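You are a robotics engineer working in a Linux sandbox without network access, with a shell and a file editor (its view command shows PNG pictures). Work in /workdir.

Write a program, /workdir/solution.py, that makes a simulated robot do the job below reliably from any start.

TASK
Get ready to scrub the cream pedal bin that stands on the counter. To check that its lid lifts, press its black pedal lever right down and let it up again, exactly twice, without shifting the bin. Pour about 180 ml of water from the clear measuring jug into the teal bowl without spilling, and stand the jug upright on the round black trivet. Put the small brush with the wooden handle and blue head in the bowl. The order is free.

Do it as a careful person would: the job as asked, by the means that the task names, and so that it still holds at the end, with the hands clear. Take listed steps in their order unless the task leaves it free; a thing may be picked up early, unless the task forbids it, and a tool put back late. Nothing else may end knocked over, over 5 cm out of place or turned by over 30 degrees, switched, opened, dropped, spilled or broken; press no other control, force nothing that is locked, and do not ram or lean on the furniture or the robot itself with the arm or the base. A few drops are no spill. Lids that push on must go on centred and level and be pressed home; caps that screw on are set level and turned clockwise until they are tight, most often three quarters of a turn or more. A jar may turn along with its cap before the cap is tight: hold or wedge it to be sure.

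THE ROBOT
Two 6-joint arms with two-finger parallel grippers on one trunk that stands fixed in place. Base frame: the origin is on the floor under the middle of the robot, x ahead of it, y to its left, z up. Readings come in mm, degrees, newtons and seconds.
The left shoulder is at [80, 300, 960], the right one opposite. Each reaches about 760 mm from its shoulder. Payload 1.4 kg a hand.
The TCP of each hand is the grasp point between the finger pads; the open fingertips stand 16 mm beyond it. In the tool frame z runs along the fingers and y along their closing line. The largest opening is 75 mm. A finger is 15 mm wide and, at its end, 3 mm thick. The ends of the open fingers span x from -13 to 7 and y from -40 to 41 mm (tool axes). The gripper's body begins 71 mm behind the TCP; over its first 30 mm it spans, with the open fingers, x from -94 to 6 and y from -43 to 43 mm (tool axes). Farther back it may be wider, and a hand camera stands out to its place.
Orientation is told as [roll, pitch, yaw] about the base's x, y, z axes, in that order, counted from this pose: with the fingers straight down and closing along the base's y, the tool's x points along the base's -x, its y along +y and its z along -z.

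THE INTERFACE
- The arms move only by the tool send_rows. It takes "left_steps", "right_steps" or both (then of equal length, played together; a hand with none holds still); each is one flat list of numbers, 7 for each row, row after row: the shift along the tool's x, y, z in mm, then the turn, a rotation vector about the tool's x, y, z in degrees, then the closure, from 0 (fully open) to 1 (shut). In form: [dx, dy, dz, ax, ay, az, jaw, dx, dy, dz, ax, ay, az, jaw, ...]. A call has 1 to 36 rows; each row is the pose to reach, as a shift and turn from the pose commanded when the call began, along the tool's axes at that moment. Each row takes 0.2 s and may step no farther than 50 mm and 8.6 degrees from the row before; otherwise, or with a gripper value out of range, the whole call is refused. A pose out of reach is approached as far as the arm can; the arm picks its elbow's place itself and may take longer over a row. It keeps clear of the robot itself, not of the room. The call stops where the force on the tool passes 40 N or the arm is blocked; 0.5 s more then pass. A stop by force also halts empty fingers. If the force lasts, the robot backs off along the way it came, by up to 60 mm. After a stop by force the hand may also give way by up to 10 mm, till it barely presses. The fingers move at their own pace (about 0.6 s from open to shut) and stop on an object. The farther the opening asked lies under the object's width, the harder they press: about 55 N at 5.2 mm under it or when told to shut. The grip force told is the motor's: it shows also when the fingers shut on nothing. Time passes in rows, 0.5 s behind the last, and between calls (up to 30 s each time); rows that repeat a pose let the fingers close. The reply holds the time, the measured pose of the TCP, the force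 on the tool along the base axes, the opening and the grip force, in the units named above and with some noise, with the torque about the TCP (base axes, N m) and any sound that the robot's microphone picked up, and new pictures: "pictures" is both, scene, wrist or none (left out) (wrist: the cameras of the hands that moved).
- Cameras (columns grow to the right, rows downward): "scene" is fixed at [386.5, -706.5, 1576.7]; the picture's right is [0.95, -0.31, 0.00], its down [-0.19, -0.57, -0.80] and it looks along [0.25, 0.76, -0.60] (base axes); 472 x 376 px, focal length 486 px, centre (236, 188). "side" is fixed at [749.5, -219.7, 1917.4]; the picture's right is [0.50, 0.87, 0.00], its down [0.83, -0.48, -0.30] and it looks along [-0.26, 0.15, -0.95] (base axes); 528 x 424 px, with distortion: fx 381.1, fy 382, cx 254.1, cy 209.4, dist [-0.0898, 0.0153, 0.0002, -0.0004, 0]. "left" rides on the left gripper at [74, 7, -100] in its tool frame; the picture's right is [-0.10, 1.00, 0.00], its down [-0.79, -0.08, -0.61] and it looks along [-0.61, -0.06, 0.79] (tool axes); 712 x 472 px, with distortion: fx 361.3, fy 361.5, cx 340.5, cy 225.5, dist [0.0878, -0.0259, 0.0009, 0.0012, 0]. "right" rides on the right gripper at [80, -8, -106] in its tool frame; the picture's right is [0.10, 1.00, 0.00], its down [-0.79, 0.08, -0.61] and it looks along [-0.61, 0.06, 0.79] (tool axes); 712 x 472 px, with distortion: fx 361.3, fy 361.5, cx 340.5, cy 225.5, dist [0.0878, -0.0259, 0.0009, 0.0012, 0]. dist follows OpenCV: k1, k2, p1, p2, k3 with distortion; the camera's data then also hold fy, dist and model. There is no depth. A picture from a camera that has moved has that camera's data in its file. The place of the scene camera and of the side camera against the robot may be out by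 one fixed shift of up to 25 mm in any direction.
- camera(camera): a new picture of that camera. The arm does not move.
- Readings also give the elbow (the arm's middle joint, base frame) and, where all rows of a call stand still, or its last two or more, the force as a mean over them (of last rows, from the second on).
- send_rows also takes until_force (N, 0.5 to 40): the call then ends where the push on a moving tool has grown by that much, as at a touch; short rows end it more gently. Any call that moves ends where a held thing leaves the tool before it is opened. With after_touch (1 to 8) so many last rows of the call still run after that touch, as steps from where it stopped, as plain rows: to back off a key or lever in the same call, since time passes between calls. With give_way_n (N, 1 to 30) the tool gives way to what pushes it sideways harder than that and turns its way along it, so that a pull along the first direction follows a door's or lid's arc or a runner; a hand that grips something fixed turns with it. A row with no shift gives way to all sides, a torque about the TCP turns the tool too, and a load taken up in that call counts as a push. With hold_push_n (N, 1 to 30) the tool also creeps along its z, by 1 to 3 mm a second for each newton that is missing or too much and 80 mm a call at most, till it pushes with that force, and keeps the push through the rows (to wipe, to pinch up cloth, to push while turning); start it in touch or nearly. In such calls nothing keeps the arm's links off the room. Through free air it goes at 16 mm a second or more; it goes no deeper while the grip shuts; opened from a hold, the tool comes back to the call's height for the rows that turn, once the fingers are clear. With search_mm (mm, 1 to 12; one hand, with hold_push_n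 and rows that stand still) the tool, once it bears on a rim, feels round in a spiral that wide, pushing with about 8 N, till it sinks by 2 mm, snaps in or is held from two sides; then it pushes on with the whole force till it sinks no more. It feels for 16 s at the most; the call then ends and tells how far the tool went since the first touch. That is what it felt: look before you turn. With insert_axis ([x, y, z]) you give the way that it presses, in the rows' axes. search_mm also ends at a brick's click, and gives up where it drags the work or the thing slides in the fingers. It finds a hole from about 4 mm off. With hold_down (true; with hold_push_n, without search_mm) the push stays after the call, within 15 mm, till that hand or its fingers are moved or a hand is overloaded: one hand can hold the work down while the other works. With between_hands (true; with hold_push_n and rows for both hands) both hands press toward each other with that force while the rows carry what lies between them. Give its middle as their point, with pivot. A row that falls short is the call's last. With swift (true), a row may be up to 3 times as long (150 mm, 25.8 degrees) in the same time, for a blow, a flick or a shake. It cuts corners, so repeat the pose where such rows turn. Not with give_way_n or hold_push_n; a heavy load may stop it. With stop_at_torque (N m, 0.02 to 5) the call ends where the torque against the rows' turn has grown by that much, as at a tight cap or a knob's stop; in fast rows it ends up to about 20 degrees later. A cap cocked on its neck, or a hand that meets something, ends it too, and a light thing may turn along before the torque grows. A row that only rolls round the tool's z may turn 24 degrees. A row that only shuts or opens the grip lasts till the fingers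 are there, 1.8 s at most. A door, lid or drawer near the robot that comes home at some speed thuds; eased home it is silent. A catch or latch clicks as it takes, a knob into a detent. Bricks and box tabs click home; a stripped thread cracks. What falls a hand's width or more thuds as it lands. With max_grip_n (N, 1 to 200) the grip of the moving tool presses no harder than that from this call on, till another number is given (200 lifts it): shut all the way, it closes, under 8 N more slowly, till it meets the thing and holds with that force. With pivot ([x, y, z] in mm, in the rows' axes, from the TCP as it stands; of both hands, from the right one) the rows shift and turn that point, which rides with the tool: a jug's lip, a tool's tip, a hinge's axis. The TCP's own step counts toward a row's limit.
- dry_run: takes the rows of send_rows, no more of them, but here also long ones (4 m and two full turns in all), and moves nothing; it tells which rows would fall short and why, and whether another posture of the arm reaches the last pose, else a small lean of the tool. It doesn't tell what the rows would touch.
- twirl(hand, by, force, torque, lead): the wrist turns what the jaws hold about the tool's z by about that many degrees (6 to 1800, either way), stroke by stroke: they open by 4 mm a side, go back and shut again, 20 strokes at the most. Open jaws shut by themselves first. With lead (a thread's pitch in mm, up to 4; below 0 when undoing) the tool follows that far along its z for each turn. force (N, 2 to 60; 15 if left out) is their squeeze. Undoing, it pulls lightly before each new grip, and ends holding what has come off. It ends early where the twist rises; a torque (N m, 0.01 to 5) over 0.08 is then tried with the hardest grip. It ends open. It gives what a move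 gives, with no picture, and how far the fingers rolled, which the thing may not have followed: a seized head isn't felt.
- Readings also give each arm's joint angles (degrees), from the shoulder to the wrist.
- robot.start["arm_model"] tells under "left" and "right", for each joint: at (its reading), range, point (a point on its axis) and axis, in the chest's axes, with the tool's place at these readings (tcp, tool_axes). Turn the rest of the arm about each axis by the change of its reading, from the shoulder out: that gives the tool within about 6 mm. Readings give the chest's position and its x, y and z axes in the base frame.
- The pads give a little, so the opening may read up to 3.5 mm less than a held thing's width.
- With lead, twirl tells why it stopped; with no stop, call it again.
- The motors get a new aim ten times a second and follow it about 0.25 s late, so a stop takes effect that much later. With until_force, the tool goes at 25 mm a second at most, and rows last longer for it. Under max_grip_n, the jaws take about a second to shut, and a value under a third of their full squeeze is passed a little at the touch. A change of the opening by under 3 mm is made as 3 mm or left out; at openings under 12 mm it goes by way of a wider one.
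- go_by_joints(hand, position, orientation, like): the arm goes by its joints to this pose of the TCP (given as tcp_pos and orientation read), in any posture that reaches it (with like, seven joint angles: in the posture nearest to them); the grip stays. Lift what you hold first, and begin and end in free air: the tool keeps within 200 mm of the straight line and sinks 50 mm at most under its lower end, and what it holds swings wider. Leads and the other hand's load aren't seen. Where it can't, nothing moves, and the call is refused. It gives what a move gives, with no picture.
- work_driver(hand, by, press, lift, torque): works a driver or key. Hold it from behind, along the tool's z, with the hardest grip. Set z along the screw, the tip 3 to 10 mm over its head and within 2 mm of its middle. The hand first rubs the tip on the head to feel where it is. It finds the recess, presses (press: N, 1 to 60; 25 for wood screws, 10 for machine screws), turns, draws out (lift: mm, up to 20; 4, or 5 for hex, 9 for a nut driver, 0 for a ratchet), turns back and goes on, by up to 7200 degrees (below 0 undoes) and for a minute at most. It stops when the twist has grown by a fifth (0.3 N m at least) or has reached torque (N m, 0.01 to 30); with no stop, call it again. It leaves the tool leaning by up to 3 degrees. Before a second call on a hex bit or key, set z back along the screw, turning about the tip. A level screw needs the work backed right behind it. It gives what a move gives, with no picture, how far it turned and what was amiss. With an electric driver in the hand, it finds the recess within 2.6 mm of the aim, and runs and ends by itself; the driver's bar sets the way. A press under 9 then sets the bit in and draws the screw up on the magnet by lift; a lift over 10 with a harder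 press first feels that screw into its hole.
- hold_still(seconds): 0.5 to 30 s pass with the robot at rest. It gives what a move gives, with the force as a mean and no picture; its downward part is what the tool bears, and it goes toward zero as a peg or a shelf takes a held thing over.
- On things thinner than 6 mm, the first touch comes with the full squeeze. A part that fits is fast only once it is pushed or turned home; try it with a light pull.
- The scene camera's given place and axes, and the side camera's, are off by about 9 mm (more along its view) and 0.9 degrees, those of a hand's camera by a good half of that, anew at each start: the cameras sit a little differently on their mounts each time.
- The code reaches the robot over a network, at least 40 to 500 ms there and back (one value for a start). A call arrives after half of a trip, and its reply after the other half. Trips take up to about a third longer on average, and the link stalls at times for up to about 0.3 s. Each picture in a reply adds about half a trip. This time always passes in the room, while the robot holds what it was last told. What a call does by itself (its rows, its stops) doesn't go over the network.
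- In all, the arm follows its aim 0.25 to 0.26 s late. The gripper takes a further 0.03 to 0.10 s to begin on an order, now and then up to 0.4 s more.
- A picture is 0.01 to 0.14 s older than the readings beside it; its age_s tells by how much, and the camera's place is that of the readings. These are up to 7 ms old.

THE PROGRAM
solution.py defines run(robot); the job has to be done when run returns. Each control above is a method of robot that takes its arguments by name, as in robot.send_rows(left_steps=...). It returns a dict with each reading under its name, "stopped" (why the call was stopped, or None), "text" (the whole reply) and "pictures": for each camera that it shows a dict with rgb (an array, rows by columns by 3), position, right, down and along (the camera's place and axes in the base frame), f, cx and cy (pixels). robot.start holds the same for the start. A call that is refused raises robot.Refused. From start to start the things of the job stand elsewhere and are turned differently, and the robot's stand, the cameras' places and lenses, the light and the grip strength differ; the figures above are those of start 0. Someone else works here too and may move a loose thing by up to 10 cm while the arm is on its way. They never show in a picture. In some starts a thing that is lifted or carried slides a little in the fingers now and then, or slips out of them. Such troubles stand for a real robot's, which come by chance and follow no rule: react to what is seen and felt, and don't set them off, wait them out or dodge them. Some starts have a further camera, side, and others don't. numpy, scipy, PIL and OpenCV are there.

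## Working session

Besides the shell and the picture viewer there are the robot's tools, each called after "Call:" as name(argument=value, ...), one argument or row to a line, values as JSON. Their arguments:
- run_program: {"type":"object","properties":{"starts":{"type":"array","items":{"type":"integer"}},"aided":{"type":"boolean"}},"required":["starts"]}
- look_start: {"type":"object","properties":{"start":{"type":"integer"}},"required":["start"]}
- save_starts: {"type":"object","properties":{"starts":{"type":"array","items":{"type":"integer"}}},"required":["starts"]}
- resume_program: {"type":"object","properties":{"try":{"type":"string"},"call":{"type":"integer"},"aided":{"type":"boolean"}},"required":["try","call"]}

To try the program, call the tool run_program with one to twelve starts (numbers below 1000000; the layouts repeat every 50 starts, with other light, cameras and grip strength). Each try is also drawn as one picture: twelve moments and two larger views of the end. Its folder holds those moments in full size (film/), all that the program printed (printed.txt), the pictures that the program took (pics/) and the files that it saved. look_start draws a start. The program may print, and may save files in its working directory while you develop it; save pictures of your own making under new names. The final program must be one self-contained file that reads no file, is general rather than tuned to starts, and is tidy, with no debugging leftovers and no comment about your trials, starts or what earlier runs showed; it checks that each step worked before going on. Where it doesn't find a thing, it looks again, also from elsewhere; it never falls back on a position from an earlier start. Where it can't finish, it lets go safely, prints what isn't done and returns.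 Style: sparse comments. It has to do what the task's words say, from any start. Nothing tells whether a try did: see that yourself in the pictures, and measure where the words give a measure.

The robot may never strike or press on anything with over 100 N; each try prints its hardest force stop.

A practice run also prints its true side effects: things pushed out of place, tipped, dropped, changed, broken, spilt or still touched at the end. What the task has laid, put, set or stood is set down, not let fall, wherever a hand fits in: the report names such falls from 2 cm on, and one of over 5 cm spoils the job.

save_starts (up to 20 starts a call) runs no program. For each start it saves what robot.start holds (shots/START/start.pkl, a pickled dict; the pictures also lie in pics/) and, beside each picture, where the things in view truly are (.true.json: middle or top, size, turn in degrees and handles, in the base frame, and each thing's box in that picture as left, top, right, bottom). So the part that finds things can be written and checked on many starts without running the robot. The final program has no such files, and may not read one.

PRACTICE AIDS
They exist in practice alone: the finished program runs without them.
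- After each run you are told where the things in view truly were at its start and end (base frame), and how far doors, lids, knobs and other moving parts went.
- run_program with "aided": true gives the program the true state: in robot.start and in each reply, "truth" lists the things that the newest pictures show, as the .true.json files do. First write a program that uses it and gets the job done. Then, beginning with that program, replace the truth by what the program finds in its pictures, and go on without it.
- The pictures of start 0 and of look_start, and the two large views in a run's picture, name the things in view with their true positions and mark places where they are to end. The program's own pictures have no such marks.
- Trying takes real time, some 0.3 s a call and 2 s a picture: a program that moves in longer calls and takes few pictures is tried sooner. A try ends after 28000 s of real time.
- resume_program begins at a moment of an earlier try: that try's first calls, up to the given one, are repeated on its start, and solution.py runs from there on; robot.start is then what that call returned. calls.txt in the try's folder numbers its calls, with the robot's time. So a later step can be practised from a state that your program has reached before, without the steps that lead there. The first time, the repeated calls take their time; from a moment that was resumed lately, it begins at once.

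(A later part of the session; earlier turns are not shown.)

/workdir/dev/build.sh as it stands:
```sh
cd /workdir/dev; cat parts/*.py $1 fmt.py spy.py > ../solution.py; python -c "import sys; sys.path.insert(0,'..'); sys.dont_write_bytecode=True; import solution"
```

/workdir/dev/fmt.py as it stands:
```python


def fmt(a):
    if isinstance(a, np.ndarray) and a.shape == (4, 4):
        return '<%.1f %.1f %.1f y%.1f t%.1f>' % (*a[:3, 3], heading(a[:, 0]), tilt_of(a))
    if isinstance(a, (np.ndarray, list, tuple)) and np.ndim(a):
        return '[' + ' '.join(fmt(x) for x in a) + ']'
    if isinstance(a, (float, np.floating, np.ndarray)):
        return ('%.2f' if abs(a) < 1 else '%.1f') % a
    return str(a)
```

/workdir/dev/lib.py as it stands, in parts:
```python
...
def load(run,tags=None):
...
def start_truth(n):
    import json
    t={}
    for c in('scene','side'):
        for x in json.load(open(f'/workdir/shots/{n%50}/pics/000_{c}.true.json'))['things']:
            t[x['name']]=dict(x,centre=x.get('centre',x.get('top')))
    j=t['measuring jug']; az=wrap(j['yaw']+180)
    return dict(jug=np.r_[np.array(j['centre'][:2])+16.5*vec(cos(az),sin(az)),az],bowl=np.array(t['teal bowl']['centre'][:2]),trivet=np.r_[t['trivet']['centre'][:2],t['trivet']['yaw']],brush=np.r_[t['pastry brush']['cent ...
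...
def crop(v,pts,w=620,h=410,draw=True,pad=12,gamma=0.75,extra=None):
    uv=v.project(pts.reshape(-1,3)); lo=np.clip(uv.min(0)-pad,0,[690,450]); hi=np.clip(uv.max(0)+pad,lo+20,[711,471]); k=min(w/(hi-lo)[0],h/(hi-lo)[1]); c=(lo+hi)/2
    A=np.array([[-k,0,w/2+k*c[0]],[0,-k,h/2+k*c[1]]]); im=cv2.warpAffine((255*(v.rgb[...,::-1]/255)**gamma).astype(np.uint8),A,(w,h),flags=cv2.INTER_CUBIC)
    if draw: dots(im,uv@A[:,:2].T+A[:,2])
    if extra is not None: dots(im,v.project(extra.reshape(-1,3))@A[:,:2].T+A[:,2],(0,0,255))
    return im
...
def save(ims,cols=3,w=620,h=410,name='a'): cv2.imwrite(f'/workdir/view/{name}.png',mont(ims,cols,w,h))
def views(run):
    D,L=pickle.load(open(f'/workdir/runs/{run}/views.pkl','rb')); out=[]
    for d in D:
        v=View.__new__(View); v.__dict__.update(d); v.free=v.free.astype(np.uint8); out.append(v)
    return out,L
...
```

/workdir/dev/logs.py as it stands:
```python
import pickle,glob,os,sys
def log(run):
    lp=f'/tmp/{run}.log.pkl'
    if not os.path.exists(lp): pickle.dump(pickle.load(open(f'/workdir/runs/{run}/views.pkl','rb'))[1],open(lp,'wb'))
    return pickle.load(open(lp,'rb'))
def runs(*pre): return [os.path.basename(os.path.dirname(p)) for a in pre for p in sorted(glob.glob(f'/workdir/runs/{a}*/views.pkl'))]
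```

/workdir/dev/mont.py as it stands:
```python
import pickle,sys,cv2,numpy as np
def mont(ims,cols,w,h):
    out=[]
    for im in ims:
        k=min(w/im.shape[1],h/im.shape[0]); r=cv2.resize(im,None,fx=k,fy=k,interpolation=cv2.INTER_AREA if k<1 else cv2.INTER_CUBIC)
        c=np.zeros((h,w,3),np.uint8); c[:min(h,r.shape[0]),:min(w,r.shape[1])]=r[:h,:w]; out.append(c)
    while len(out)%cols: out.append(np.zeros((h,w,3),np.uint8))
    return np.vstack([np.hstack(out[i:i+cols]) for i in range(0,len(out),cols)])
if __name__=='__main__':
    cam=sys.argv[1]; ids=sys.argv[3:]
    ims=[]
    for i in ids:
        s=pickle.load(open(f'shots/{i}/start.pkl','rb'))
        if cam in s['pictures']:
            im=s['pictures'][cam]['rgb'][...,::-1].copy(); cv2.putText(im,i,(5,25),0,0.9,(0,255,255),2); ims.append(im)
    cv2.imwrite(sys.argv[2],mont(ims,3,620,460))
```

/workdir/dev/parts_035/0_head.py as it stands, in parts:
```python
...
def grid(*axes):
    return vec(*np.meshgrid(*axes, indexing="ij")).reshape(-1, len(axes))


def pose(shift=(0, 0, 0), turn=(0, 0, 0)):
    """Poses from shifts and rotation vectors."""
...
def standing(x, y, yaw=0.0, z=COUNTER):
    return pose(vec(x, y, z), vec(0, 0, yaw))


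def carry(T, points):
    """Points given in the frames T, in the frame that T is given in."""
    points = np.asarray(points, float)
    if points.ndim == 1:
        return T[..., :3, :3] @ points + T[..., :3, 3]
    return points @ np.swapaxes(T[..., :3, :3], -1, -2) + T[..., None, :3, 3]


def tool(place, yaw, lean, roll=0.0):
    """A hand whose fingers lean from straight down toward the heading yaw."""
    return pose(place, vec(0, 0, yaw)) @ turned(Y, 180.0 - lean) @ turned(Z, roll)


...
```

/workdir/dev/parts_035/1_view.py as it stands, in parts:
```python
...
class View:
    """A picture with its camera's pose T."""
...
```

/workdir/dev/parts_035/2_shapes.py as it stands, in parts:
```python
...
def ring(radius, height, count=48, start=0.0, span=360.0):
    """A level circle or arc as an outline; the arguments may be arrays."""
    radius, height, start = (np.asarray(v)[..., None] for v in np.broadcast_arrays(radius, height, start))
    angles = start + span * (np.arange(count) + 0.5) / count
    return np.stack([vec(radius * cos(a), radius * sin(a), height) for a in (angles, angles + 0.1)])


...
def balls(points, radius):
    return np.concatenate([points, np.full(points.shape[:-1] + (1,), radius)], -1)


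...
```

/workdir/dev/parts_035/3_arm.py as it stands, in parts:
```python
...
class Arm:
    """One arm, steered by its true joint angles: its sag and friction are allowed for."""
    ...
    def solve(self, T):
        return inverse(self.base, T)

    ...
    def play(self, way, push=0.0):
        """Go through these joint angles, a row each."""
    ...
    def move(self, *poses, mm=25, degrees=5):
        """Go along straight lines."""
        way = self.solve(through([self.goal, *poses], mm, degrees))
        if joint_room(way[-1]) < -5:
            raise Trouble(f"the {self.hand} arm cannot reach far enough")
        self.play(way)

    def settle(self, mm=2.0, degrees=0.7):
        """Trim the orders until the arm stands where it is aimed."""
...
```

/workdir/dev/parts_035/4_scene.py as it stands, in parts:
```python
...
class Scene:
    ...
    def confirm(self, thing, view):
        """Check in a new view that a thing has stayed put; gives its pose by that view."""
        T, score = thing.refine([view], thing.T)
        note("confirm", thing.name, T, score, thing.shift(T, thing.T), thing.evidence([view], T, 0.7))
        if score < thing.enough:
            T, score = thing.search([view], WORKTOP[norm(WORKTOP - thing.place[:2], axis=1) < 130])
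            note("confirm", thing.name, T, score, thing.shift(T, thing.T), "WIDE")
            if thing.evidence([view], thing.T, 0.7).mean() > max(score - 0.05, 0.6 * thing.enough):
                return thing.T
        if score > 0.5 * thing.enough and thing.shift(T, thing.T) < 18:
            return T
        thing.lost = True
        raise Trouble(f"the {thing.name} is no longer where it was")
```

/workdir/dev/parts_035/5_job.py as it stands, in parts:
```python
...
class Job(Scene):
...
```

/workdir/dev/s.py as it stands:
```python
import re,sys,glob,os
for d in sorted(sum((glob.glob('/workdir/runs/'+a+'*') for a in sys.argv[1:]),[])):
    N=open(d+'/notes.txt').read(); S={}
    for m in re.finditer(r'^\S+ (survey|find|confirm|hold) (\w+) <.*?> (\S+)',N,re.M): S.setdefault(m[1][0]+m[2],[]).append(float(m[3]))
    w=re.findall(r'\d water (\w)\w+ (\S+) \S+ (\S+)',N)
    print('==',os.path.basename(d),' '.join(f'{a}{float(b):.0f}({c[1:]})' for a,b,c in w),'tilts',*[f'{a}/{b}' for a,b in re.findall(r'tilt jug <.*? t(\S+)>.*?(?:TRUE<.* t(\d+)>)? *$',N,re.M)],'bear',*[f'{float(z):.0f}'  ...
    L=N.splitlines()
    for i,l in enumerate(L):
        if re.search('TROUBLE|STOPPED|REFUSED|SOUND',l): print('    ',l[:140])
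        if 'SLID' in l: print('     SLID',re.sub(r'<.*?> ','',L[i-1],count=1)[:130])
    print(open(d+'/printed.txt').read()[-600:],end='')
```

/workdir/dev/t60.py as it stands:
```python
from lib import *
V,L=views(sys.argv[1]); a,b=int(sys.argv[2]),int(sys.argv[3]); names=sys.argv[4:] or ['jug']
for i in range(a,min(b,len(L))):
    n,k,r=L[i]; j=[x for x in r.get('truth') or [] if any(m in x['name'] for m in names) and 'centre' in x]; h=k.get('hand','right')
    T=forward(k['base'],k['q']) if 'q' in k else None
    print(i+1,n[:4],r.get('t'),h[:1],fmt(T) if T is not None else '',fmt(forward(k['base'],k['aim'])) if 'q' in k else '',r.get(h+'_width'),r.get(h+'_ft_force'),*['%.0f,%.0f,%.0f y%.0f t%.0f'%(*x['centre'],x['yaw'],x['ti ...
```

Call:
run_program(
  starts=[100,102,104,111,174,208],
  aided=true,
)

```text
start 100: the program ran to its end; ended at 582 s after 280 calls; force stops 0; side effects: none; picture: runs/035_start100/film.png
truly, at the start (base frame, mm): pedal middle [570.0, 200.0, 954.0], turned to -0.0 degrees (shut 0.0, open 6.0); measuring jug middle [743.0, -224.0, 987.0], turned -96.0 degrees; teal bowl middle [630.0, -20.0, 949.0], turned -90.0 degrees; trivet top [560.0, -240.0, 933.0], turned -90.0 degrees; pastry brush middle [550.0, -98.0, 921.0], turned 0.0 degrees; trivet middle [560.0, -240.0, 924.0], turned -90.0 degrees; pedal bin middle [720.0, 200.0, 1087.0], turned -90.0 degrees; portobello mushroom middle [590.0, -600.0, 933.0], turned -90.0 degrees; top kitchen unit drawer middle [788.0, 194.0, 790.0], slid to 0.0 (shut 0.0, open 635.0); left pot cupboard door middle [517.0, -334.0, 518.0], turned to 0.0 degrees (shut 0.0, open 108.0)
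truly, at the end (base frame, mm): pedal middle [570.0, 200.0, 954.0], turned to -0.0 degrees (shut 0.0, open 6.0); measuring jug middle [573.0, -257.0, 1005.0], turned -72.0 degrees; teal bowl middle [630.0, -20.0, 949.0], turned -90.0 degrees; trivet top [560.0, -240.0, 933.0], turned -90.0 degrees; pastry brush middle [591.0, -45.0, 977.0], turned 30.0 degrees; mushroom gills middle [563.0, -584.0, 940.0], turned -90.0 degrees; mushroom gills middle [571.0, -574.0, 940.0], turned -90.0 degrees; mushroom gills middle [562.0, -606.0, 940.0], turned -90.0 degrees; mushroom gills middle [590.0, -571.0, 940.0], turned -90.0 degrees; mushroom gills middle [566.0, -622.0, 940.0], turned -90.0 degrees; mushroom stem middle [590.0, -600.0, 951.0], turned -90.0 degrees; trivet middle [560.0, -240.0, 924.0], turned -90.0 degrees; portobello mushroom middle [590.0, -600.0, 933.0], turned -90.0 degrees; mushroom gills middle [609.0, -574.0, 940.0], turned -90.0 degrees; mushroom gills middle [578.0, -628.0, 940.0], turned -90.0 degrees; mushroom gills middle [617.0, -584.0, 940.0], turned -90.0 degrees
truly, parts that move: pedal turns from 0 (shut) to 6 (open) degrees: -0 at the start, -0 to 6.5 on the way, -0 at the end; top kitchen unit drawer slides from 0 (shut) to 635 (open) mm: 0 at the start, 0 to 0 on the way, 0 at the end; left pot cupboard door turns from 0 (shut) to 108 (open) degrees: 0 at the start, 0 to 0 on the way, 0 at the end; front right burner knob turns from 0 (shut) to 190 (open) degrees: 0 at the start, 0 to 0 on the way, 0 at the end; pedal bin lid turns from 0 (shut) to 94 (open) degrees: -0 at the start, -0 to -0 on the way, -0 at the end; back right burner knob turns from 0 (shut) to 190 (open) degrees: 0 at the start, 0 to 0 on the way, 0 at the end

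start 102: the program ran to its end; ended at 551 s after 275 calls; force stops 0; side effects: none; picture: runs/035_start102/film.png
truly, at the start (base frame, mm): pedal middle [470.0, 250.0, 954.0], turned to -0.0 degrees (shut 0.0, open 6.0); measuring jug middle [630.0, -165.0, 987.0], turned -90.0 degrees; teal bowl middle [530.0, 30.0, 949.0], turned -90.0 degrees; trivet top [441.0, -260.0, 933.0], turned -177.0 degrees; pastry brush middle [450.0, -48.0, 921.0], turned 0.0 degrees; mushroom gills middle [463.0, -534.0, 940.0], turned -90.0 degrees; mushroom gills middle [462.0, -556.0, 940.0], turned -90.0 degrees; mushroom gills middle [471.0, -524.0, 940.0], turned -90.0 degrees; mushroom gills middle [466.0, -572.0, 940.0], turned -90.0 degrees; mushroom gills middle [490.0, -521.0, 940.0], turned -90.0 degrees; mushroom stem middle [490.0, -550.0, 951.0], turned -90.0 degrees; portobello mushroom middle [490.0, -550.0, 933.0], turned -90.0 degrees; mushroom gills middle [478.0, -578.0, 940.0], turned -90.0 degrees; mushroom gills middle [509.0, -524.0, 940.0], turned -90.0 degrees; trivet middle [441.0, -260.0, 924.0], turned -177.0 degrees; mushroom gills middle [502.0, -578.0, 940.0], turned -90.0 degrees
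truly, at the end (base frame, mm): pedal middle [470.0, 250.0, 954.0], turned to -0.0 degrees (shut 0.0, open 6.0); measuring jug middle [460.0, -271.0, 1005.0], turned -50.0 degrees; teal bowl middle [530.0, 30.0, 949.0], turned -90.0 degrees; trivet top [441.0, -260.0, 933.0], turned -177.0 degrees; pastry brush middle [491.0, 52.0, 977.0], turned -29.0 degrees; mushroom gills middle [463.0, -534.0, 940.0], turned -90.0 degrees; mushroom gills middle [471.0, -524.0, 940.0], turned -90.0 degrees; mushroom gills middle [462.0, -556.0, 940.0], turned -90.0 degrees; mushroom gills middle [490.0, -521.0, 940.0], turned -90.0 degrees; mushroom gills middle [466.0, -572.0, 940.0], turned -90.0 degrees; mushroom stem middle [490.0, -550.0, 951.0], turned -90.0 degrees; mushroom gills middle [509.0, -524.0, 940.0], turned -90.0 degrees; portobello mushroom middle [490.0, -550.0, 933.0], turned -90.0 degrees; mushroom gills middle [478.0, -578.0, 940.0], turned -90.0 degrees; trivet middle [441.0, -260.0, 924.0], turned -177.0 degrees; mushroom gills middle [517.0, -534.0, 940.0], turned -90.0 degrees
truly, parts that move: pedal turns from 0 (shut) to 6 (open) degrees: -0 at the start, -0 to 6.5 on the way, -0 at the end; pedal bin lid turns from 0 (shut) to 94 (open) degrees: -0 at the start, -0 to -0 on the way, -0 at the end; top kitchen unit drawer slides from 0 (shut) to 635 (open) mm: 0 at the start, 0 to 0 on the way, 0 at the end; back right burner knob turns from 0 (shut) to 190 (open) degrees: 0 at the start, 0 to 0 on the way, 0 at the end; kitchen timer dial turns from 0 (shut) to 355 (open) degrees: 0 at the start, 0 to 0 on the way, 0 at the end

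start 104: the program ran to its end; ended at 495 s after 259 calls; force stops 0; side effects: none; picture: runs/035_start104/film.png
truly, at the start (base frame, mm): pedal middle [520.0, 200.0, 954.0], turned to -0.0 degrees (shut 0.0, open 6.0); measuring jug middle [695.0, -240.0, 987.0], turned -89.0 degrees; teal bowl middle [580.0, -20.0, 949.0], turned -90.0 degrees; trivet top [486.0, -247.0, 933.0], turned -172.0 degrees; pastry brush middle [500.0, -98.0, 921.0], turned 0.0 degrees; trivet middle [486.0, -247.0, 924.0], turned -172.0 degrees; front right burner knob middle [524.0, 570.0, 848.0], turned to 0.0 degrees (shut 0.0, open 190.0); pedal bin middle [670.0, 200.0, 1087.0], turned -90.0 degrees; left pot cupboard door middle [467.0, -334.0, 518.0], turned to 0.0 degrees (shut 0.0, open 108.0); back right burner knob middle [524.0, 670.0, 848.0], turned to 0.0 degrees (shut 0.0, open 190.0)
truly, at the end (base frame, mm): pedal middle [520.0, 200.0, 954.0], turned to -0.0 degrees (shut 0.0, open 6.0); measuring jug middle [504.0, -256.0, 1005.0], turned -51.0 degrees; teal bowl middle [580.0, -20.0, 949.0], turned -90.0 degrees; trivet top [486.0, -247.0, 933.0], turned -172.0 degrees; pastry brush middle [541.0, -44.0, 977.0], turned 30.0 degrees; mushroom gills middle [513.0, -584.0, 940.0], turned -90.0 degrees; mushroom gills middle [521.0, -574.0, 940.0], turned -90.0 degrees; mushroom gills middle [512.0, -606.0, 940.0], turned -90.0 degrees; trivet middle [486.0, -247.0, 924.0], turned -172.0 degrees; mushroom gills middle [540.0, -571.0, 940.0], turned -90.0 degrees; mushroom gills middle [516.0, -622.0, 940.0], turned -90.0 degrees; mushroom stem middle [540.0, -600.0, 951.0], turned -90.0 degrees; mushroom gills middle [559.0, -574.0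, 940.0], turned -90.0 degrees; portobello mushroom middle [540.0, -600.0, 933.0], turned -90.0 degrees; mushroom gills middle [528.0, -628.0, 940.0], turned -90.0 degrees; mushroom gills middle [567.0, -584.0, 940.0], turned -90.0 degrees
truly, parts that move: pedal turns from 0 (shut) to 6 (open) degrees: -0 at the start, -0 to 6.5 on the way, -0 at the end; front right burner knob turns from 0 (shut) to 190 (open) degrees: 0 at the start, 0 to 0 on the way, 0 at the end; left pot cupboard door turns from 0 (shut) to 108 (open) degrees: 0 at the start, 0 to 0 on the way, 0 at the end; back right burner knob turns from 0 (shut) to 190 (open) degrees: 0 at the start, 0 to 0 on the way, 0 at the end; pedal bin lid turns from 0 (shut) to 94 (open) degrees: -0 at the start, -0 to -0 on the way, -0 at the end; top kitchen unit drawer slides from 0 (shut) to 635 (open) mm: 0 at the start, 0 to 0 on the way, 0 at the end; second kitchen unit drawer slides from 0 (shut) to 635 (open) mm: 0 at the start, 0 to 0 on the way, 0 at the end; kitchen scale tare button slides from 0 (shut) to 2 (open) mm: -0 at the start, -0 to -0 on the way, -0 at the end

start 111: the program ran to its end; ended at 555 s after 250 calls; force stops 0; side effects: none; picture: runs/035_start111/film.png
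truly, at the start (base frame, mm): pedal middle [520.0, 300.0, 954.0], turned to -0.0 degrees (shut 0.0, open 6.0); measuring jug middle [699.0, -132.0, 987.0], turned -90.0 degrees; teal bowl middle [580.0, 80.0, 949.0], turned -90.0 degrees; trivet top [534.0, -170.0, 933.0], turned -179.0 degrees; pastry brush middle [500.0, 2.0, 921.0], turned 0.0 degrees; trivet middle [534.0, -170.0, 924.0], turned -179.0 degrees; mushroom gills middle [513.0, -484.0, 940.0], turned -90.0 degrees; mushroom gills middle [521.0, -474.0, 940.0], turned -90.0 degrees; mushroom gills middle [512.0, -506.0, 940.0], turned -90.0 degrees; mushroom gills middle [540.0, -471.0, 940.0], turned -90.0 degrees; mushroom gills middle [516.0, -522.0, 940.0], turned -90.0 degrees; mushroom gills middle [559.0, -474.0, 940.0], turned -90.0 degrees; portobello mushroom middle [540.0, -500.0, 933.0], turned -90.0 degrees; mushroom stem middle [540.0, -500.0, 951.0], turned -90.0 degrees; mushroom gills middle [528.0, -528.0, 940.0], turned -90.0 degrees; mushroom gills middle [567.0, -484.0, 940.0], turned -90.0 degrees
truly, at the end (base frame, mm): pedal middle [520.0, 300.0, 954.0], turned to -0.0 degrees (shut 0.0, open 6.0); measuring jug middle [545.0, -187.0, 1005.0], turned -55.0 degrees; teal bowl middle [580.0, 80.0, 949.0], turned -90.0 degrees; trivet top [534.0, -170.0, 933.0], turned -179.0 degrees; pastry brush middle [537.0, 96.0, 977.0], turned -20.0 degrees; mushroom gills middle [513.0, -484.0, 940.0], turned -90.0 degrees; mushroom gills middle [512.0, -506.0, 940.0], turned -90.0 degrees; mushroom gills middle [521.0, -474.0, 940.0], turned -90.0 degrees; mushroom gills middle [516.0, -522.0, 940.0], turned -90.0 degrees; mushroom stem middle [540.0, -500.0, 951.0], turned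 -90.0 degrees; mushroom gills middle [540.0, -471.0, 940.0], turned -90.0 degrees; mushroom gills middle [528.0, -528.0, 940.0], turned -90.0 degrees; portobello mushroom middle [540.0, -500.0, 933.0], turned -90.0 degrees; mushroom gills middle [559.0, -474.0, 940.0], turned -90.0 degrees; mushroom gills middle [552.0, -528.0, 940.0], turned -90.0 degrees; mushroom gills middle [567.0, -484.0, 940.0], turned -90.0 degrees
truly, parts that move: pedal turns from 0 (shut) to 6 (open) degrees: -0 at the start, -0 to 6.5 on the way, -0 at the end; pedal bin lid turns from 0 (shut) to 94 (open) degrees: -0 at the start, -0 to -0 on the way, -0 at the end; top kitchen unit drawer slides from 0 (shut) to 635 (open) mm: 0 at the start, 0 to 0 on the way, 0 at the end

start 174: the program ran to its end; ended at 602 s after 293 calls; force stops 0; side effects: none; picture: runs/035_start174/film.png
truly, at the start (base frame, mm): pedal middle [520.0, 200.0, 954.0], turned to -0.0 degrees (shut 0.0, open 6.0); measuring jug middle [680.0, -215.0, 987.0], turned -90.0 degrees; teal bowl middle [580.0, -20.0, 949.0], turned -90.0 degrees; trivet top [500.0, -306.0, 933.0], turned -170.0 degrees; pastry brush middle [452.0, -22.0, 921.0], turned -83.0 degrees; trivet middle [500.0, -306.0, 924.0], turned -170.0 degrees; front right burner knob middle [524.0, 570.0, 848.0], turned to 0.0 degrees (shut 0.0, open 190.0); mushroom gills middle [521.0, -574.0, 940.0], turned -90.0 degrees; mushroom gills middle [513.0, -584.0, 940.0], turned -90.0 degrees; mushroom gills middle [540.0, -571.0, 940.0], turned -90.0 degrees; mushroom gills middle [512.0, -606.0, 940.0], turned -90.0 degrees; mushroom gills middle [559.0, -574.0, 940.0], turned -90.0 degrees; portobello mushroom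 middle [540.0, -600.0, 933.0], turned -90.0 degrees; mushroom stem middle [540.0, -600.0, 951.0], turned -90.0 degrees; mushroom gills middle [516.0, -622.0, 940.0], turned -90.0 degrees; mushroom gills middle [567.0, -584.0, 940.0], turned -90.0 degrees
truly, at the end (base frame, mm): pedal middle [535.0, 189.0, 954.0], turned to -0.0 degrees (shut 0.0, open 6.0); measuring jug middle [514.0, -322.0, 1005.0], turned -62.0 degrees; teal bowl middle [580.0, -20.0, 949.0], turned -90.0 degrees; trivet top [500.0, -306.0, 933.0], turned -170.0 degrees; pastry brush middle [542.0, 1.0, 978.0], turned -29.0 degrees; trivet middle [500.0, -306.0, 924.0], turned -170.0 degrees; mushroom gills middle [513.0, -584.0, 940.0], turned -90.0 degrees; mushroom gills middle [521.0, -574.0, 940.0], turned -90.0 degrees; mushroom gills middle [512.0, -606.0, 940.0], turned -90.0 degrees; mushroom gills middle [540.0, -571.0, 940.0], turned -90.0 degrees; mushroom gills middle [516.0, -622.0, 940.0], turned -90.0 degrees; mushroom stem middle [540.0, -600.0, 951.0], turned -90.0 degrees; mushroom gills middle [559.0, -574.0, 940.0], turned -90.0 degrees; portobello mushroom middle [540.0, -600.0, 933.0], turned -90.0 degrees; mushroom gills middle [528.0, -628.0, 940.0], turned -90.0 degrees; mushroom gills middle [567.0, -584.0, 940.0], turned -90.0 degrees
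truly, parts that move: pedal turns from 0 (shut) to 6 (open) degrees: -0 at the start, -0 to 6.5 on the way, -0 at the end; front right burner knob turns from 0 (shut) to 190 (open) degrees: 0 at the start, 0 to 0 on the way, 0 at the end; left pot cupboard door turns from 0 (shut) to 108 (open) degrees: 0 at the start, 0 to 0 on the way, 0 at the end; pedal bin lid turns from 0 (shut) to 94 (open) degrees: -0 at the start, -0 to -0 on the way, -0 at the end; top kitchen unit drawer slides from 0 (shut) to 635 (open) mm: 0 at the start, 0 to 0 on the way, 0 at the end; back right burner knob turns from 0 (shut) to 190 (open) degrees: 0 at the start, 0 to 0 on the way, 0 at the end; kitchen timer dial turns from 0 (shut) to 355 (open) degrees: 0 at the start, 0 to 0 on the way, 0 at the end; second kitchen unit drawer slides from 0 (shut) to 635 (open) mm: 0 at the start, 0 to 0 on the way, 0 at the end

start 208: the program ran to its end; ended at 565 s after 240 calls; force stops 0; side effects: none; picture: runs/035_start208/film.png
truly, at the start (base frame, mm): pedal middle [470.0, 250.0, 954.0], turned to -0.0 degrees (shut 0.0, open 6.0); measuring jug middle [617.0, -169.0, 987.0], turned 89.0 degrees; teal bowl middle [530.0, 30.0, 949.0], turned -90.0 degrees; trivet top [439.0, -214.0, 933.0], turned 83.0 degrees; pastry brush middle [450.0, -48.0, 921.0], turned 0.0 degrees; trivet middle [439.0, -214.0, 924.0], turned 83.0 degrees; mushroom gills middle [471.0, -524.0, 940.0], turned -90.0 degrees; mushroom gills middle [463.0, -534.0, 940.0], turned -90.0 degrees; mushroom gills middle [490.0, -521.0, 940.0], turned -90.0 degrees; mushroom gills middle [462.0, -556.0, 940.0], turned -90.0 degrees; mushroom gills middle [509.0, -524.0, 940.0],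 turned -90.0 degrees; mushroom gills middle [466.0, -572.0, 940.0], turned -90.0 degrees; portobello mushroom middle [490.0, -550.0, 933.0], turned -90.0 degrees; mushroom stem middle [490.0, -550.0, 951.0], turned -90.0 degrees; mushroom gills middle [517.0, -534.0, 940.0], turned -90.0 degrees; mushroom gills middle [478.0, -578.0, 940.0], turned -90.0 degrees
truly, at the end (base frame, mm): pedal middle [470.0, 250.0, 954.0], turned to -0.0 degrees (shut 0.0, open 6.0); measuring jug middle [434.0, -207.0, 1005.0], turned 138.0 degrees; teal bowl middle [530.0, 30.0, 949.0], turned -90.0 degrees; trivet top [439.0, -214.0, 933.0], turned 83.0 degrees; pastry brush middle [491.0, 52.0, 977.0], turned -30.0 degrees; mushroom gills middle [463.0, -534.0, 940.0], turned -90.0 degrees; mushroom gills middle [471.0, -524.0, 940.0], turned -90.0 degrees; mushroom gills middle [462.0, -556.0, 940.0], turned -90.0 degrees; mushroom gills middle [490.0, -521.0, 940.0], turned -90.0 degrees; mushroom gills middle [466.0, -572.0, 940.0], turned -90.0 degrees; mushroom stem middle [490.0, -550.0, 951.0], turned -90.0 degrees; portobello mushroom middle [490.0, -550.0, 933.0], turned -90.0 degrees; mushroom gills middle [509.0, -524.0, 940.0], turned -90.0 degrees; mushroom gills middle [478.0, -578.0, 940.0], turned -90.0 degrees; mushroom gills middle [517.0, -534.0, 940.0], turned -90.0 degrees; mushroom gills middle [502.0, -578.0, 940.0], turned -90.0 degrees
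truly, parts that move: pedal turns from 0 (shut) to 6 (open) degrees: -0 at the start, -0 to 6.5 on the way, -0 at the end; pedal bin lid turns from 0 (shut) to 94 (open) degrees: -0 at the start, -0 to -0 on the way, -0 at the end; top kitchen unit drawer slides from 0 (shut) to 635 (open) mm: 0 at the start, 0 to 0 on the way, 0 at the end
```

```bash
cd /workdir && python dev/s.py 035 | cut -c1-200 | sed 's/TRUE<.*//; s/is no longer where it was/moved/' && cd dev && python - <<'E'
from lib import *
from logs import log
L=log('035_start174'); last=None
for i,(n,k,r) in enumerate(L):
    for x in r.get('truth') or []:
        if x['name']=='pedal' and 'centre' in x:
            c=tuple(np.round(x['centre'][:2]))
            if c!=last: print(i+1,n,c,x.get('now'))
            last=c
E
```

```text
== 035_start100 j59(.00) j247(.32) j79(.33) b171(.53) tilts 73.5/73 75.7/76 bear -2 -29 6 -1 -29 8 inbowl 0.37 low: cbin0.2 cbowl0.08 cbrush0.18 hbrush0.22 cpu 153 time 582.2 
     28/11 FALSIFY TROUBLE bin [43.5 13.6 0.00] 
     31/12 TROUBLE the bin moved 
     68/22 FALSIFY TROUBLE jug [-43.3 37.6 0.00] 
     68/22 TROUBLE the water in the jug is not to be seen 
     106/32 FALSIFY TROUBLE bowl [-91.0 20.7 0.00] 
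     124/34 TROUBLE the bowl moved 
     185/45 FALSIFY TROUBLE trivet [89.2 -18.9 0.00] 
     198/50 TROUBLE the trivet moved 
     232/63 FALSIFY TROUBLE brush [59.4 -22.2 0.00] 
     235/64 TROUBLE the brush moved 
== 035_start102 j59(.00) j233(.29) j59(.31) b178(.55) tilts 74.3/75 77.7/78 bear -2 -30 10 -2 -29 8 inbowl 0.41 low: cbin0.14 hjug0.23 cbowl0.05 cpu 159 time 550.9 
     28/11 FALSIFY TROUBLE bin [51.3 -42.5 0.00] 
     32/12 TROUBLE the bin moved 
     69/22 FALSIFY TROUBLE jug [-6.7 -58.3 0.00] 
     69/22 TROUBLE the water in the jug is not to be seen 
     108/32 FALSIFY TROUBLE bowl [89.3 -10.0 0.00] 
     119/34 TROUBLE the bowl moved 
     180/45 FALSIFY TROUBLE trivet [57.7 1.1 0.00] 
     190/50 TROUBLE the trivet moved 
     222/63 FALSIFY TROUBLE brush [27.7 -30.2 0.00] 
     227/64 TROUBLE the brush moved 
== 035_start104 j796(.18) j238(.31) j64(.34) b174(.53) tilts 74.2/74 76.8/77 bear -2 -30 7 -2 -30 8 inbowl 0.39 low: cbin0.2 cpu 156 time 495.4 
     28/11 FALSIFY TROUBLE bin [-67.3 33.8 0.00] 
     31/12 TROUBLE the bin moved 
     67/22 FALSIFY TROUBLE jug [14.7 26.4 0.00] 
     67/22 TROUBLE the water in the jug is not to be seen 
     104/32 FALSIFY TROUBLE bowl [-7.5 32.5 0.00] 
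     108/34 TROUBLE the bowl moved 
     170/45 FALSIFY TROUBLE trivet [1.7 -46.1 0.00] 
     184/50 TROUBLE the trivet moved 
     213/63 FALSIFY TROUBLE brush [3.6 -36.1 0.00] 
     216/64 TROUBLE the brush moved 
== 035_start111 j59(.00) j300(.32) j118(.32) b182(.56) tilts 69.0/69 71.2/71 bear -3 -30 6 -2 -31 6 inbowl 0.39 low: cbin0.17 hjug0.25 cbrush0.12 cpu 155 time 554.7 
     28/11 FALSIFY TROUBLE bin [19.1 -27.1 0.00] 
     31/12 TROUBLE the bin moved 
     67/22 FALSIFY TROUBLE jug [14.7 41.4 0.00] 
     67/22 TROUBLE the water in the jug is not to be seen 
     96/32 FALSIFY TROUBLE bowl [-6.8 32.6 0.00] 
     102/34 TROUBLE the bowl moved 
     146/45 FALSIFY TROUBLE trivet [79.9 -30.4 0.00] 
     158/50 TROUBLE the trivet moved 
     SLID 162/51 hold jug 0.32 0.22 [0.54 -3.4 -2.2] [-3.9 0.34 0.85] 
     197/63 FALSIFY TROUBLE brush [72.9 -53.5 0.00] 
     203/64 TROUBLE the brush moved 
== 035_start174 j59(.00) j252(.28) j78(.35) b176(.52) tilts 72.5/73 75.6/76 bear -2 -29 7 -2 -30 6 inbowl 0.37 low: cbin0.2 hjug0.26 cbowl0.09 cbrush0.08 cpu 170 time 601.8 
     28/11 FALSIFY TROUBLE bin [-27.3 21.4 0.00] 
     31/12 TROUBLE the bin moved 
     67/22 FALSIFY TROUBLE jug [8.5 33.9 0.00] 
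     67/22 TROUBLE the water in the jug is not to be seen 
     105/32 FALSIFY TROUBLE bowl [52.0 9.3 0.00] 
     109/34 TROUBLE the bowl moved 
     174/45 FALSIFY TROUBLE trivet [-6.8 61.0 0.00] 
     184/50 TROUBLE the trivet moved 
     214/63 FALSIFY TROUBLE brush [11.8 45.9 0.00] 
     217/64 TROUBLE the brush moved 
     235/71 TROUBLE the brush moved 
== 035_start208 j284(.27) j116(.34) b170(.57) tilts 70.4/70 71.9/72 bear -1 -29 8 -1 -29 9 inbowl 0.38 low: cbin0.19 fbowl0.27 cjug0.21 cbowl0.18 cpu 149 time 564.7 
     28/11 FALSIFY TROUBLE bin [-35.8 -8.6 0.00] 
     33/12 TROUBLE the bin moved 
     74/22 FALSIFY TROUBLE jug [23.8 -14.4 0.00] 
     78/23 TROUBLE the jug moved 
     111/33 FALSIFY TROUBLE bowl [7.3 24.0 0.00] 
     121/35 TROUBLE the bowl moved 
     148/46 FALSIFY TROUBLE trivet [-2.8 -33.1 0.00] 
     159/51 TROUBLE the trivet moved 
     190/64 FALSIFY TROUBLE brush [31.5 -53.4 0.00] 
     190/64 TROUBLE the brush is out of reach 
1 send_rows (np.float64(520.0), np.float64(200.0)) -0.0
53 send_rows (np.float64(521.0), np.float64(200.0)) 6.5
54 send_rows (np.float64(520.0), np.float64(200.0)) -0.0
57 send_rows (np.float64(521.0), np.float64(200.0)) 6.5
58 send_rows (np.float64(520.0), np.float64(200.0)) -0.0
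251 send_rows (np.float64(525.0), np.float64(195.0)) -0.0
253 send_rows (np.float64(529.0), np.float64(192.0)) -0.0
257 send_rows (np.float64(530.0), np.float64(192.0)) -0.0
259 send_rows (np.float64(531.0), np.float64(191.0)) -0.0
261 send_rows (np.float64(535.0), np.float64(189.0)) -0.0
```

```bash
cd /workdir/dev && awk -F/ '$1>=214' ../runs/035_start174/notes.txt | grep -v "relocate\|route\|look_at" | cut -c1-150; python t60.py 035_start174 246 266 brush pedal | cut -c1-200
```

```text
214/63 find brush <455.1 -97.1 915.1 y-82.7 t0.0> 0.37 [0.29 0.31 0.52 0.36] TRUE<461 -95 916 y-83 t0>
214/63 FALSIFY TROUBLE brush [11.8 45.9 0.00] TRUE<461 -95 916 y-83 t0>
214/63 take_brush left 11.3 [-135.0 0.00 45.0] 
217/64 confirm brush <452.4 -85.9 915.3 y-83.4 t0.0> 0.26 37.8 [0.27 0.28 0.48 0.07] TRUE<461 -95 916 y-83 t0>
217/64 TROUBLE the brush is no longer where it was 
220/64 STEP putting the brush in the bowl 
224/66 find bowl <576.0 -21.2 914.1 y-0.0 t0.0> 0.39 [0.42 0.48 0.30 0.35] TRUE<580 -20 949 y-90 t0>
228/68 find brush <453.3 -98.7 916.5 y-83.2 t0.0> 0.37 [0.30 0.29 0.52 0.36] TRUE<461 -95 916 y-83 t0>
232/70 find brush <454.3 -98.3 915.6 y-83.0 t0.0> 0.35 [0.30 0.30 0.43 0.36] TRUE<461 -95 916 y-83 t0>
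232/70 take_brush left 19.2 [-150.0 0.00 45.0] 
235/71 confirm brush <461.9 -98.1 915.6 y-77.6 t0.0> 0.08 9.5 [0.18 0.01 -0.01 0.14] TRUE<505 -126 916 y-85 t0>
235/71 confirm brush <497.5 -121.3 915.4 y-85.2 t0.0> 0.41 54.6 WIDE TRUE<505 -126 916 y-85 t0>
235/71 TROUBLE the brush is no longer where it was 
238/71 STEP putting the brush in the bowl 
242/73 find bowl <575.9 -20.8 913.9 y-0.0 t0.0> 0.39 [0.42 0.49 0.30 0.34] TRUE<580 -20 949 y-90 t0>
246/75 find brush <499.4 -128.0 915.0 y-85.3 t0.0> 0.38 [0.29 0.23 0.57 0.42] TRUE<505 -126 916 y-85 t0>
250/77 find brush <499.4 -127.6 914.4 y-85.3 t0.0> 0.36 [0.30 0.24 0.53 0.37] TRUE<505 -126 916 y-85 t0>
250/77 take_brush left -0.85 [-162.0 0.00 45.0] 
260/78 confirm brush <498.1 -123.5 914.7 y-85.6 t0.0> 0.41 4.4 [0.33 0.25 0.50 0.55] TRUE<505 -126 916 y-85 t0>
260/78 approach brush <498.6 -125.8 913.9 y-85.5 t0.0> TRUE<505 -126 916 y-85 t0>
266/79 confirm brush <497.7 -122.5 914.4 y-85.8 t0.0> 0.35 3.5 [0.28 0.22 0.39 0.49] TRUE<505 -126 916 y-85 t0>
266/79 approach brush <498.0 -123.7 914.4 y-85.6 t0.0> TRUE<505 -126 916 y-85 t0>
273/79 gripped brush 16.5 <-168.2 -0.9 15.9 y-179.8 t134.6> TRUE<508 -127 916 y-84 t0>
274/79 lift 14.0 
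275/80 hold brush <490.5 -122.2 988.4 y-77.7 t1.0> 0.33 0.33 [4.2 -0.29 -1.2] [0.53 -0.12 0.91] TRUE<499 -122 989 y-77 t1>
275/80 lay -30 24.9 
278/81 hold brush <601.6 -34.3 1002.2 y-29.3 t1.0> 0.30 0.29 [8.0 -0.41 -1.8] [0.42 0.20 0.94] TRUE<606 -31 1004 y-29 t1>
281/82 confirm bowl <575.6 -23.2 914.8 y-0.0 t0.0> 0.34 2.6 [0.38 0.46 0.30 0.21] TRUE<580 -20 949 y-90 t0>
283/82 put brush <594.2 -33.9 947.9 y-30.0 t19.3> <590.7 -33.5 951.3 y-30.1 t19.3> TRUE<605 -34 952 y-29 t18>
291/85 in bowl brush <596.3 -35.0 949.4 y-28.8 t17.9> 0.37 [0.27 0.34 0.47 0.41] [43.3 -24.2 26.5] TRUE<604 -33 951 y-29 t17>
291/85 STEP clearing the hands 
293/85 cpu 170 time 601.8 Traceback (most recent call last):
  File "/workdir/dev/t60.py", line 6, in <module>
    print(i+1,n[:4],r.get('t'),h[:1],fmt(T) if T is not None else '',fmt(forward(k['base'],k['aim'])) if 'q' in k else '',r.get(h+'_width'),r.get(h+'_ft_force'),*['%.0f,%.0f,%.0f y%.0f t%.0f'%(*x['centre'],x['yaw'],x['tilt']) for x in j], fmt(k['trim']) if 'trim' in k else '')
                                                                                                                                                                                                              ~^^^^^^^
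KeyError: 'yaw'
```

```bash
cd /workdir/dev && ls ../runs/035_start174/film | tr '\n' ' '; python - <<'E'
from lib import *
V,L=views('035_start174')
print([(i,v.n,v.hand) for i,v in enumerate(V) if 230<v.n<280])
ims=[v.rgb[::-1,::-1,::-1].copy() for v in V if 232<v.n<238 or 246<v.n<270][:5]
save(ims,3,420,280)
E
```

```text
00_0s.png 01_28s.png 02_79s.png 03_111s.png 04_141s.png 05_174s.png 06_231s.png 07_273s.png 08_337s.png 09_417s.png 10_493s.png 11_602s.png [(70, 232, 'left'), (71, 235, 'left'), (72, 240, 'right'), (73, 242, 'right'), (74, 244, 'right'), (75, 246, 'right'), (76, 248, 'left'), (77, 250, 'right'), (78, 260, 'left'), (79, 266, 'left'), (80, 275, 'left'), (81, 278, 'left')]
```

View /workdir/view/a.png

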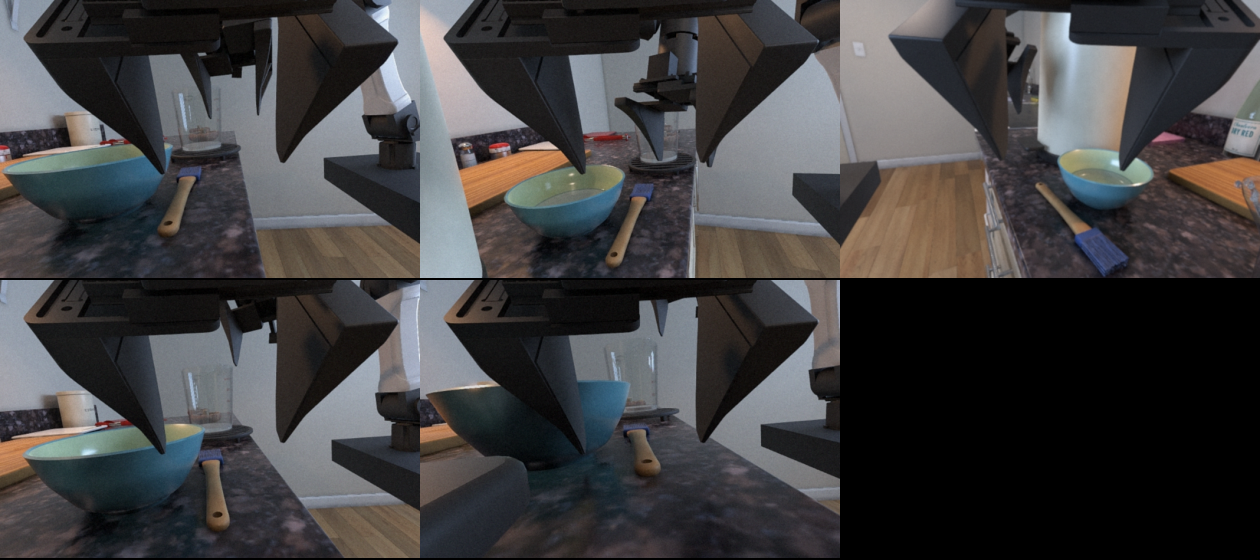

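```bash
cd /workdir/dev && grep "approach bin" ../runs/035_start174/notes.txt; python - <<'E'
from lib import *
from logs import log
L=log('035_start174'); a=Arm.__new__(Arm); a.held=None
for i in list(range(248,268)):
    n,k,r=L[i]
    if 'q' not in k: continue
    a.base=k['base']; B=a.balls(k['q']); g=np.hypot(B[:,0]-670,B[:,1]-200)-122.3-B[:,3]; o=g.argsort()[:3]; B2=a.balls(k['aim']); g2=np.hypot(B2[:,0]-670,B2[:,1]-200)-122.3-B2[:,3]
    print(i+1,k['hand'][0],k['q'],k['aim']-k['q'],[(int(j),round(g[j]),round(g2[j]),round(B[j,2])) for j in o],r['left_ft_force'],[x['centre'][:2] for x in r['truth'] if x['name']=='pedal'])
print(B[-12:])
print([x for x in L[0][2]['truth'] if 'bin' in x['name']])
import json
for c in('scene','side'): print([x for x in json.load(open(f'/workdir/shots/0/pics/000_{c}.true.json'))['things'] if 'bin' in x['name']])
E
```

```text
46/17 approach bin <666.7 196.3 914.9 y-0.1 t0.0> TRUE<670 200 1087 y-90 t0>
49/18 approach bin <667.2 196.2 915.7 y-0.2 t0.0> TRUE<670 200 1087 y-90 t0>
249 r [ 11.2  10.   59.   87.   24.8 -43.4] [ 0.1 -0.  -0.2 -0.2  0.3  0.2] [(11, 293, 292, 1170), (5, 299, 298, 1170), (15, 306, 305, 1191)] [0.3, 0.3, -1.9] [[520.0, 200.0]]
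251 l [-18.8  29.3  53.   74.9 -40.4  58.7] [ 0.4  2.   0.1 -0.7 -0.2  0.2] [(3, 36, 30, 1056), (17, 44, 36, 1158), (12, 47, 41, 1087)] [-10.2, 1.2, -0.6] [[525.0, 195.0]]
252 l [-18.8  29.2  53.1  74.9 -40.5  58.7] [ 0.4  2.  -0.  -0.6 -0.1  0.2] [(3, 36, 30, 1056), (17, 44, 36, 1157), (12, 47, 41, 1087)] [-9.2, 0.7, 0.0] [[525.0, 195.0]]
253 l [-18.8  30.4  52.   74.1 -40.4  58.8] [ 0.4  0.9  1.1  0.1 -0.2  0.1] [(3, 31, 30, 1054), (17, 39, 36, 1155), (12, 42, 41, 1085)] [-5.8, -1.3, 4.3] [[529.0, 192.0]]
254 l [-18.9  30.3  52.7  72.8 -40.7  59. ] [ 0.4  1.   0.4  1.4  0.1 -0.1] [(3, 31, 30, 1054), (17, 39, 36, 1153), (12, 42, 41, 1084)] [-5.2, -2.0, 4.4] [[529.0, 192.0]]
255 l [-18.8  30.4  52.6  73.2 -40.7  59.1] [ 0.4  0.9  0.6  1.1  0.1 -0.1] [(3, 31, 30, 1053), (17, 39, 36, 1153), (12, 42, 41, 1083)] [-4.7, -2.5, 5.0] [[529.0, 192.0]]
256 l [-18.8  30.5  52.5  73.9 -40.8  59.3] [ 0.3  0.7  0.6  0.3  0.2 -0.4] [(3, 32, 30, 1051), (17, 38, 36, 1151), (12, 42, 41, 1082)] [-7.4, -2.8, 4.6] [[529.0, 192.0]]
257 l [-18.5  30.6  54.2  73.9 -40.3  58.8] [ 0.1  0.6 -1.1  0.3 -0.3  0.1] [(3, 32, 30, 1040), (17, 39, 36, 1143), (12, 43, 41, 1072)] [-6.6, -1.9, 2.5] [[530.0, 192.0]]
258 l [-18.5  31.   53.   76.  -40.5  59.1] [ 0.1  0.2  0.1 -1.7 -0.  -0.2] [(3, 34, 30, 1040), (17, 39, 36, 1144), (12, 44, 41, 1073)] [-11.4, -1.7, 1.0] [[530.0, 192.0]]
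259 l [-18.5  31.2  53.2  75.1 -40.5  58.9] [ 0.1  0.1 -0.1 -0.9 -0.   0. ] [(3, 32, 30, 1039), (17, 37, 36, 1143), (12, 43, 41, 1072)] [-8.7, -1.5, 3.2] [[531.0, 191.0]]
261 l [-19.9  33.5  61.5  64.5 -39.8  56.5] [-0.8 -0.9 -0.8 -0.8  0.1 -0.1] [(17, 35, 39, 1090), (3, 36, 40, 985), (23, 43, 48, 1122)] [-2.4, 0.1, 1.1] [[535.0, 189.0]]
262 l [-20.2  33.4  61.6  64.  -39.9  56.4] [-0.5 -0.8 -0.9 -0.3  0.1 -0. ] [(17, 37, 39, 1091), (3, 38, 40, 986), (23, 44, 48, 1123)] [-4.7, 1.6, -0.6] [[535.0, 189.0]]
263 l [-20.5  33.4  60.8  63.6 -39.8  56.3] [-0.2 -0.8 -0.1  0.   0.   0.1] [(17, 37, 39, 1095), (3, 39, 40, 991), (23, 45, 48, 1127)] [-1.8, 1.1, -0.8] [[535.0, 189.0]]
264 l [-20.7  33.3  60.4  63.2 -39.8  56.2] [ 0.  -0.7  0.3  0.5  0.   0.2] [(17, 37, 39, 1098), (3, 39, 40, 995), (23, 46, 48, 1129)] [10.3, -1.7, 1.6] [[535.0, 189.0]]
265 l [-20.7  32.8  60.7  63.3 -39.8  56.3] [-0.  -0.2 -0.   0.3  0.   0.1] [(17, 39, 39, 1100), (3, 39, 40, 998), (23, 47, 48, 1132)] [5.2, -1.4, 0.0] [[535.0, 189.0]]
267 l [-20.6  32.8  60.9  63.6 -39.7  56.3] [-0.2 -0.2 -0.2  0.1 -0.   0. ] [(17, 38, 39, 1099), (3, 39, 40, 996), (23, 47, 48, 1131)] [-0.8, 0.0, -2.3] [[535.0, 189.0]]
268 l [-21.5  33.2  63.8  58.8 -39.7  55.3] [-0.2  0.6 -0.5  0.4  0.3  0. ] [(17, 41, 41, 1085), (3, 44, 45, 983), (23, 50, 49, 1116)] [0.3, 1.6, 1.6] [[535.0, 189.0]]
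[[ 480.1   97.  1121.9   38. ]
 [ 473.9  188.7  957.    16. ]
 [ 474.9  173.4  985.5   18. ]
 [ 476.4  152.5 1013.9   20. ]
 [ 449.2  144.9 1152.4   42. ]
 [ 464.4  138.9 1115.9   42. ]
 [ 228.9  231.8 1211.4   50. ]
 [ 284.3  209.9 1204.1   50. ]
 [ 339.7  188.1 1196.9   50. ]
 [ 395.1  166.2 1189.7   50. ]
 [ 153.2  261.6 1079.    40. ]
 [ 183.7  249.6 1129.2   40. ]]
[]
[{'name': 'pedal bin', 'centre': [720.0, 200.0, 1087.0], 'size': [250.0, 250.0, 345.0], 'yaw': -90.0, 'tilt': 0, 'foot_top_z': [915.0, 1260.0], 'box': [178, 2, 304, 186]}]
[{'name': 'pedal bin', 'centre': [720.0, 200.0, 1087.0], 'size': [250.0, 250.0, 345.0], 'yaw': -90.0, 'tilt': 0, 'foot_top_z': [915.0, 1260.0], 'box': [340, 155, 504, 276]}]
```

```bash
cd /workdir/dev && python - <<'E'
from lib import *
ims=[]
for n in (24,0):
    s=pickle.load(open(f'/workdir/shots/{n}/start.pkl','rb')); b=start_truth(n)['bin']
    for c in ('scene','side'):
        if c not in s['pictures']: continue
        v=View(s['pictures'][c]); T=standing(*b)
        pts=carry(T,np.r_[ring(125,345,24)[0],ring(125,290,24)[0],ring(125,0,24)[0]]); ex=carry(T,grid((-125,-145,-165),(-40,0,40),290))
        ims.append(crop(v,pts,420,420,pad=25,extra=ex)[::-1,::-1].copy())
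save(ims[:3],3,420,420)
from logs import *
for r in runs('034','035'):
    for n,k,x in log(r):
        t=[y for y in x.get('truth') or [] if 'lid' in y['name']]
        if t: print(r,t); break
    else: continue
    break
E
```

```text
034_start155 [{'name': 'pedal bin lid', 'centre': [719.0, 250.0, 1278.0], 'handles': [[583.0, 250.0, 1266.0]], 'moves': 'turns', 'axis': [0.0, 1.0, 0.0], 'pivot': [845.0, 250.0, 1264.0], 'now': -0.0, 'shut_open': [0.0, 94.0]}]
```

View /workdir/view/a.png

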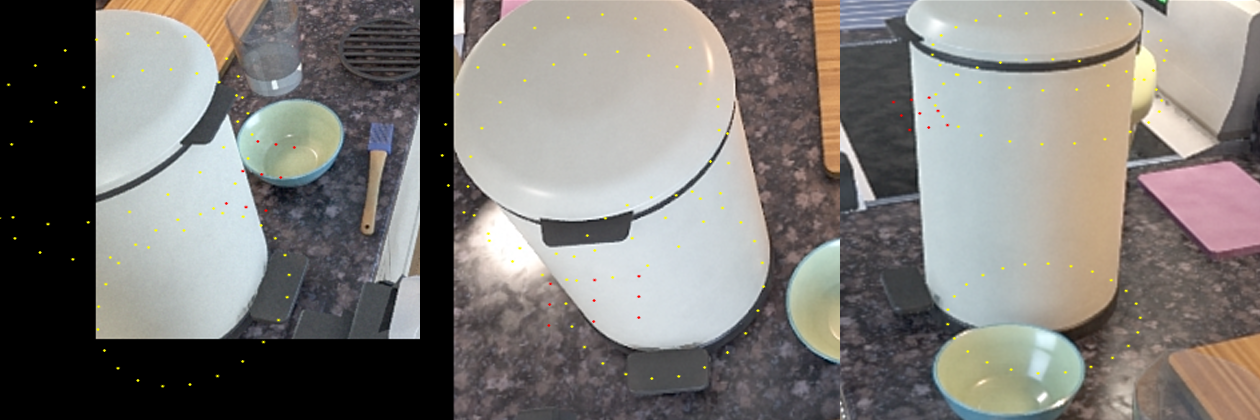

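```bash
cd /workdir && cat > dev/e13.py <<'E'

def run(robot):
    job=Job(robot); L,R=job.arms; out=[]
    for arm in job.arms: arm.move(pose((-10,0,100))@arm.T, tool((290,300*arm.side,1100),0,25,0))
    def goto(arm,q): arm.play(np.linspace(arm.aim,q,int(abs(q-arm.aim).max()/5)+2)[1:]); arm.settle(3,1)
    goto(R,R.solve(tool((330,-230,1230),80,60,0)))
    for q in ((-19,10,72,75,-40,58),(-19,10,72,75,0,0),(-19,10,72,75,40,-58),(-19,0,82,20,0,90),(-19,10,72,75,-70,100)):
        goto(L,np.array(q,float))
        P={}
        for c in ('scene','side','right'):
            try: P[c]=robot.camera(camera=c)['pictures'][c]
            except Exception: pass
        out.append((L.q,R.q,P))
    import pickle; pickle.dump(out,open('arm.pkl','wb'))
E
sh dev/build.sh e13.py
```

```text
(no output)
```

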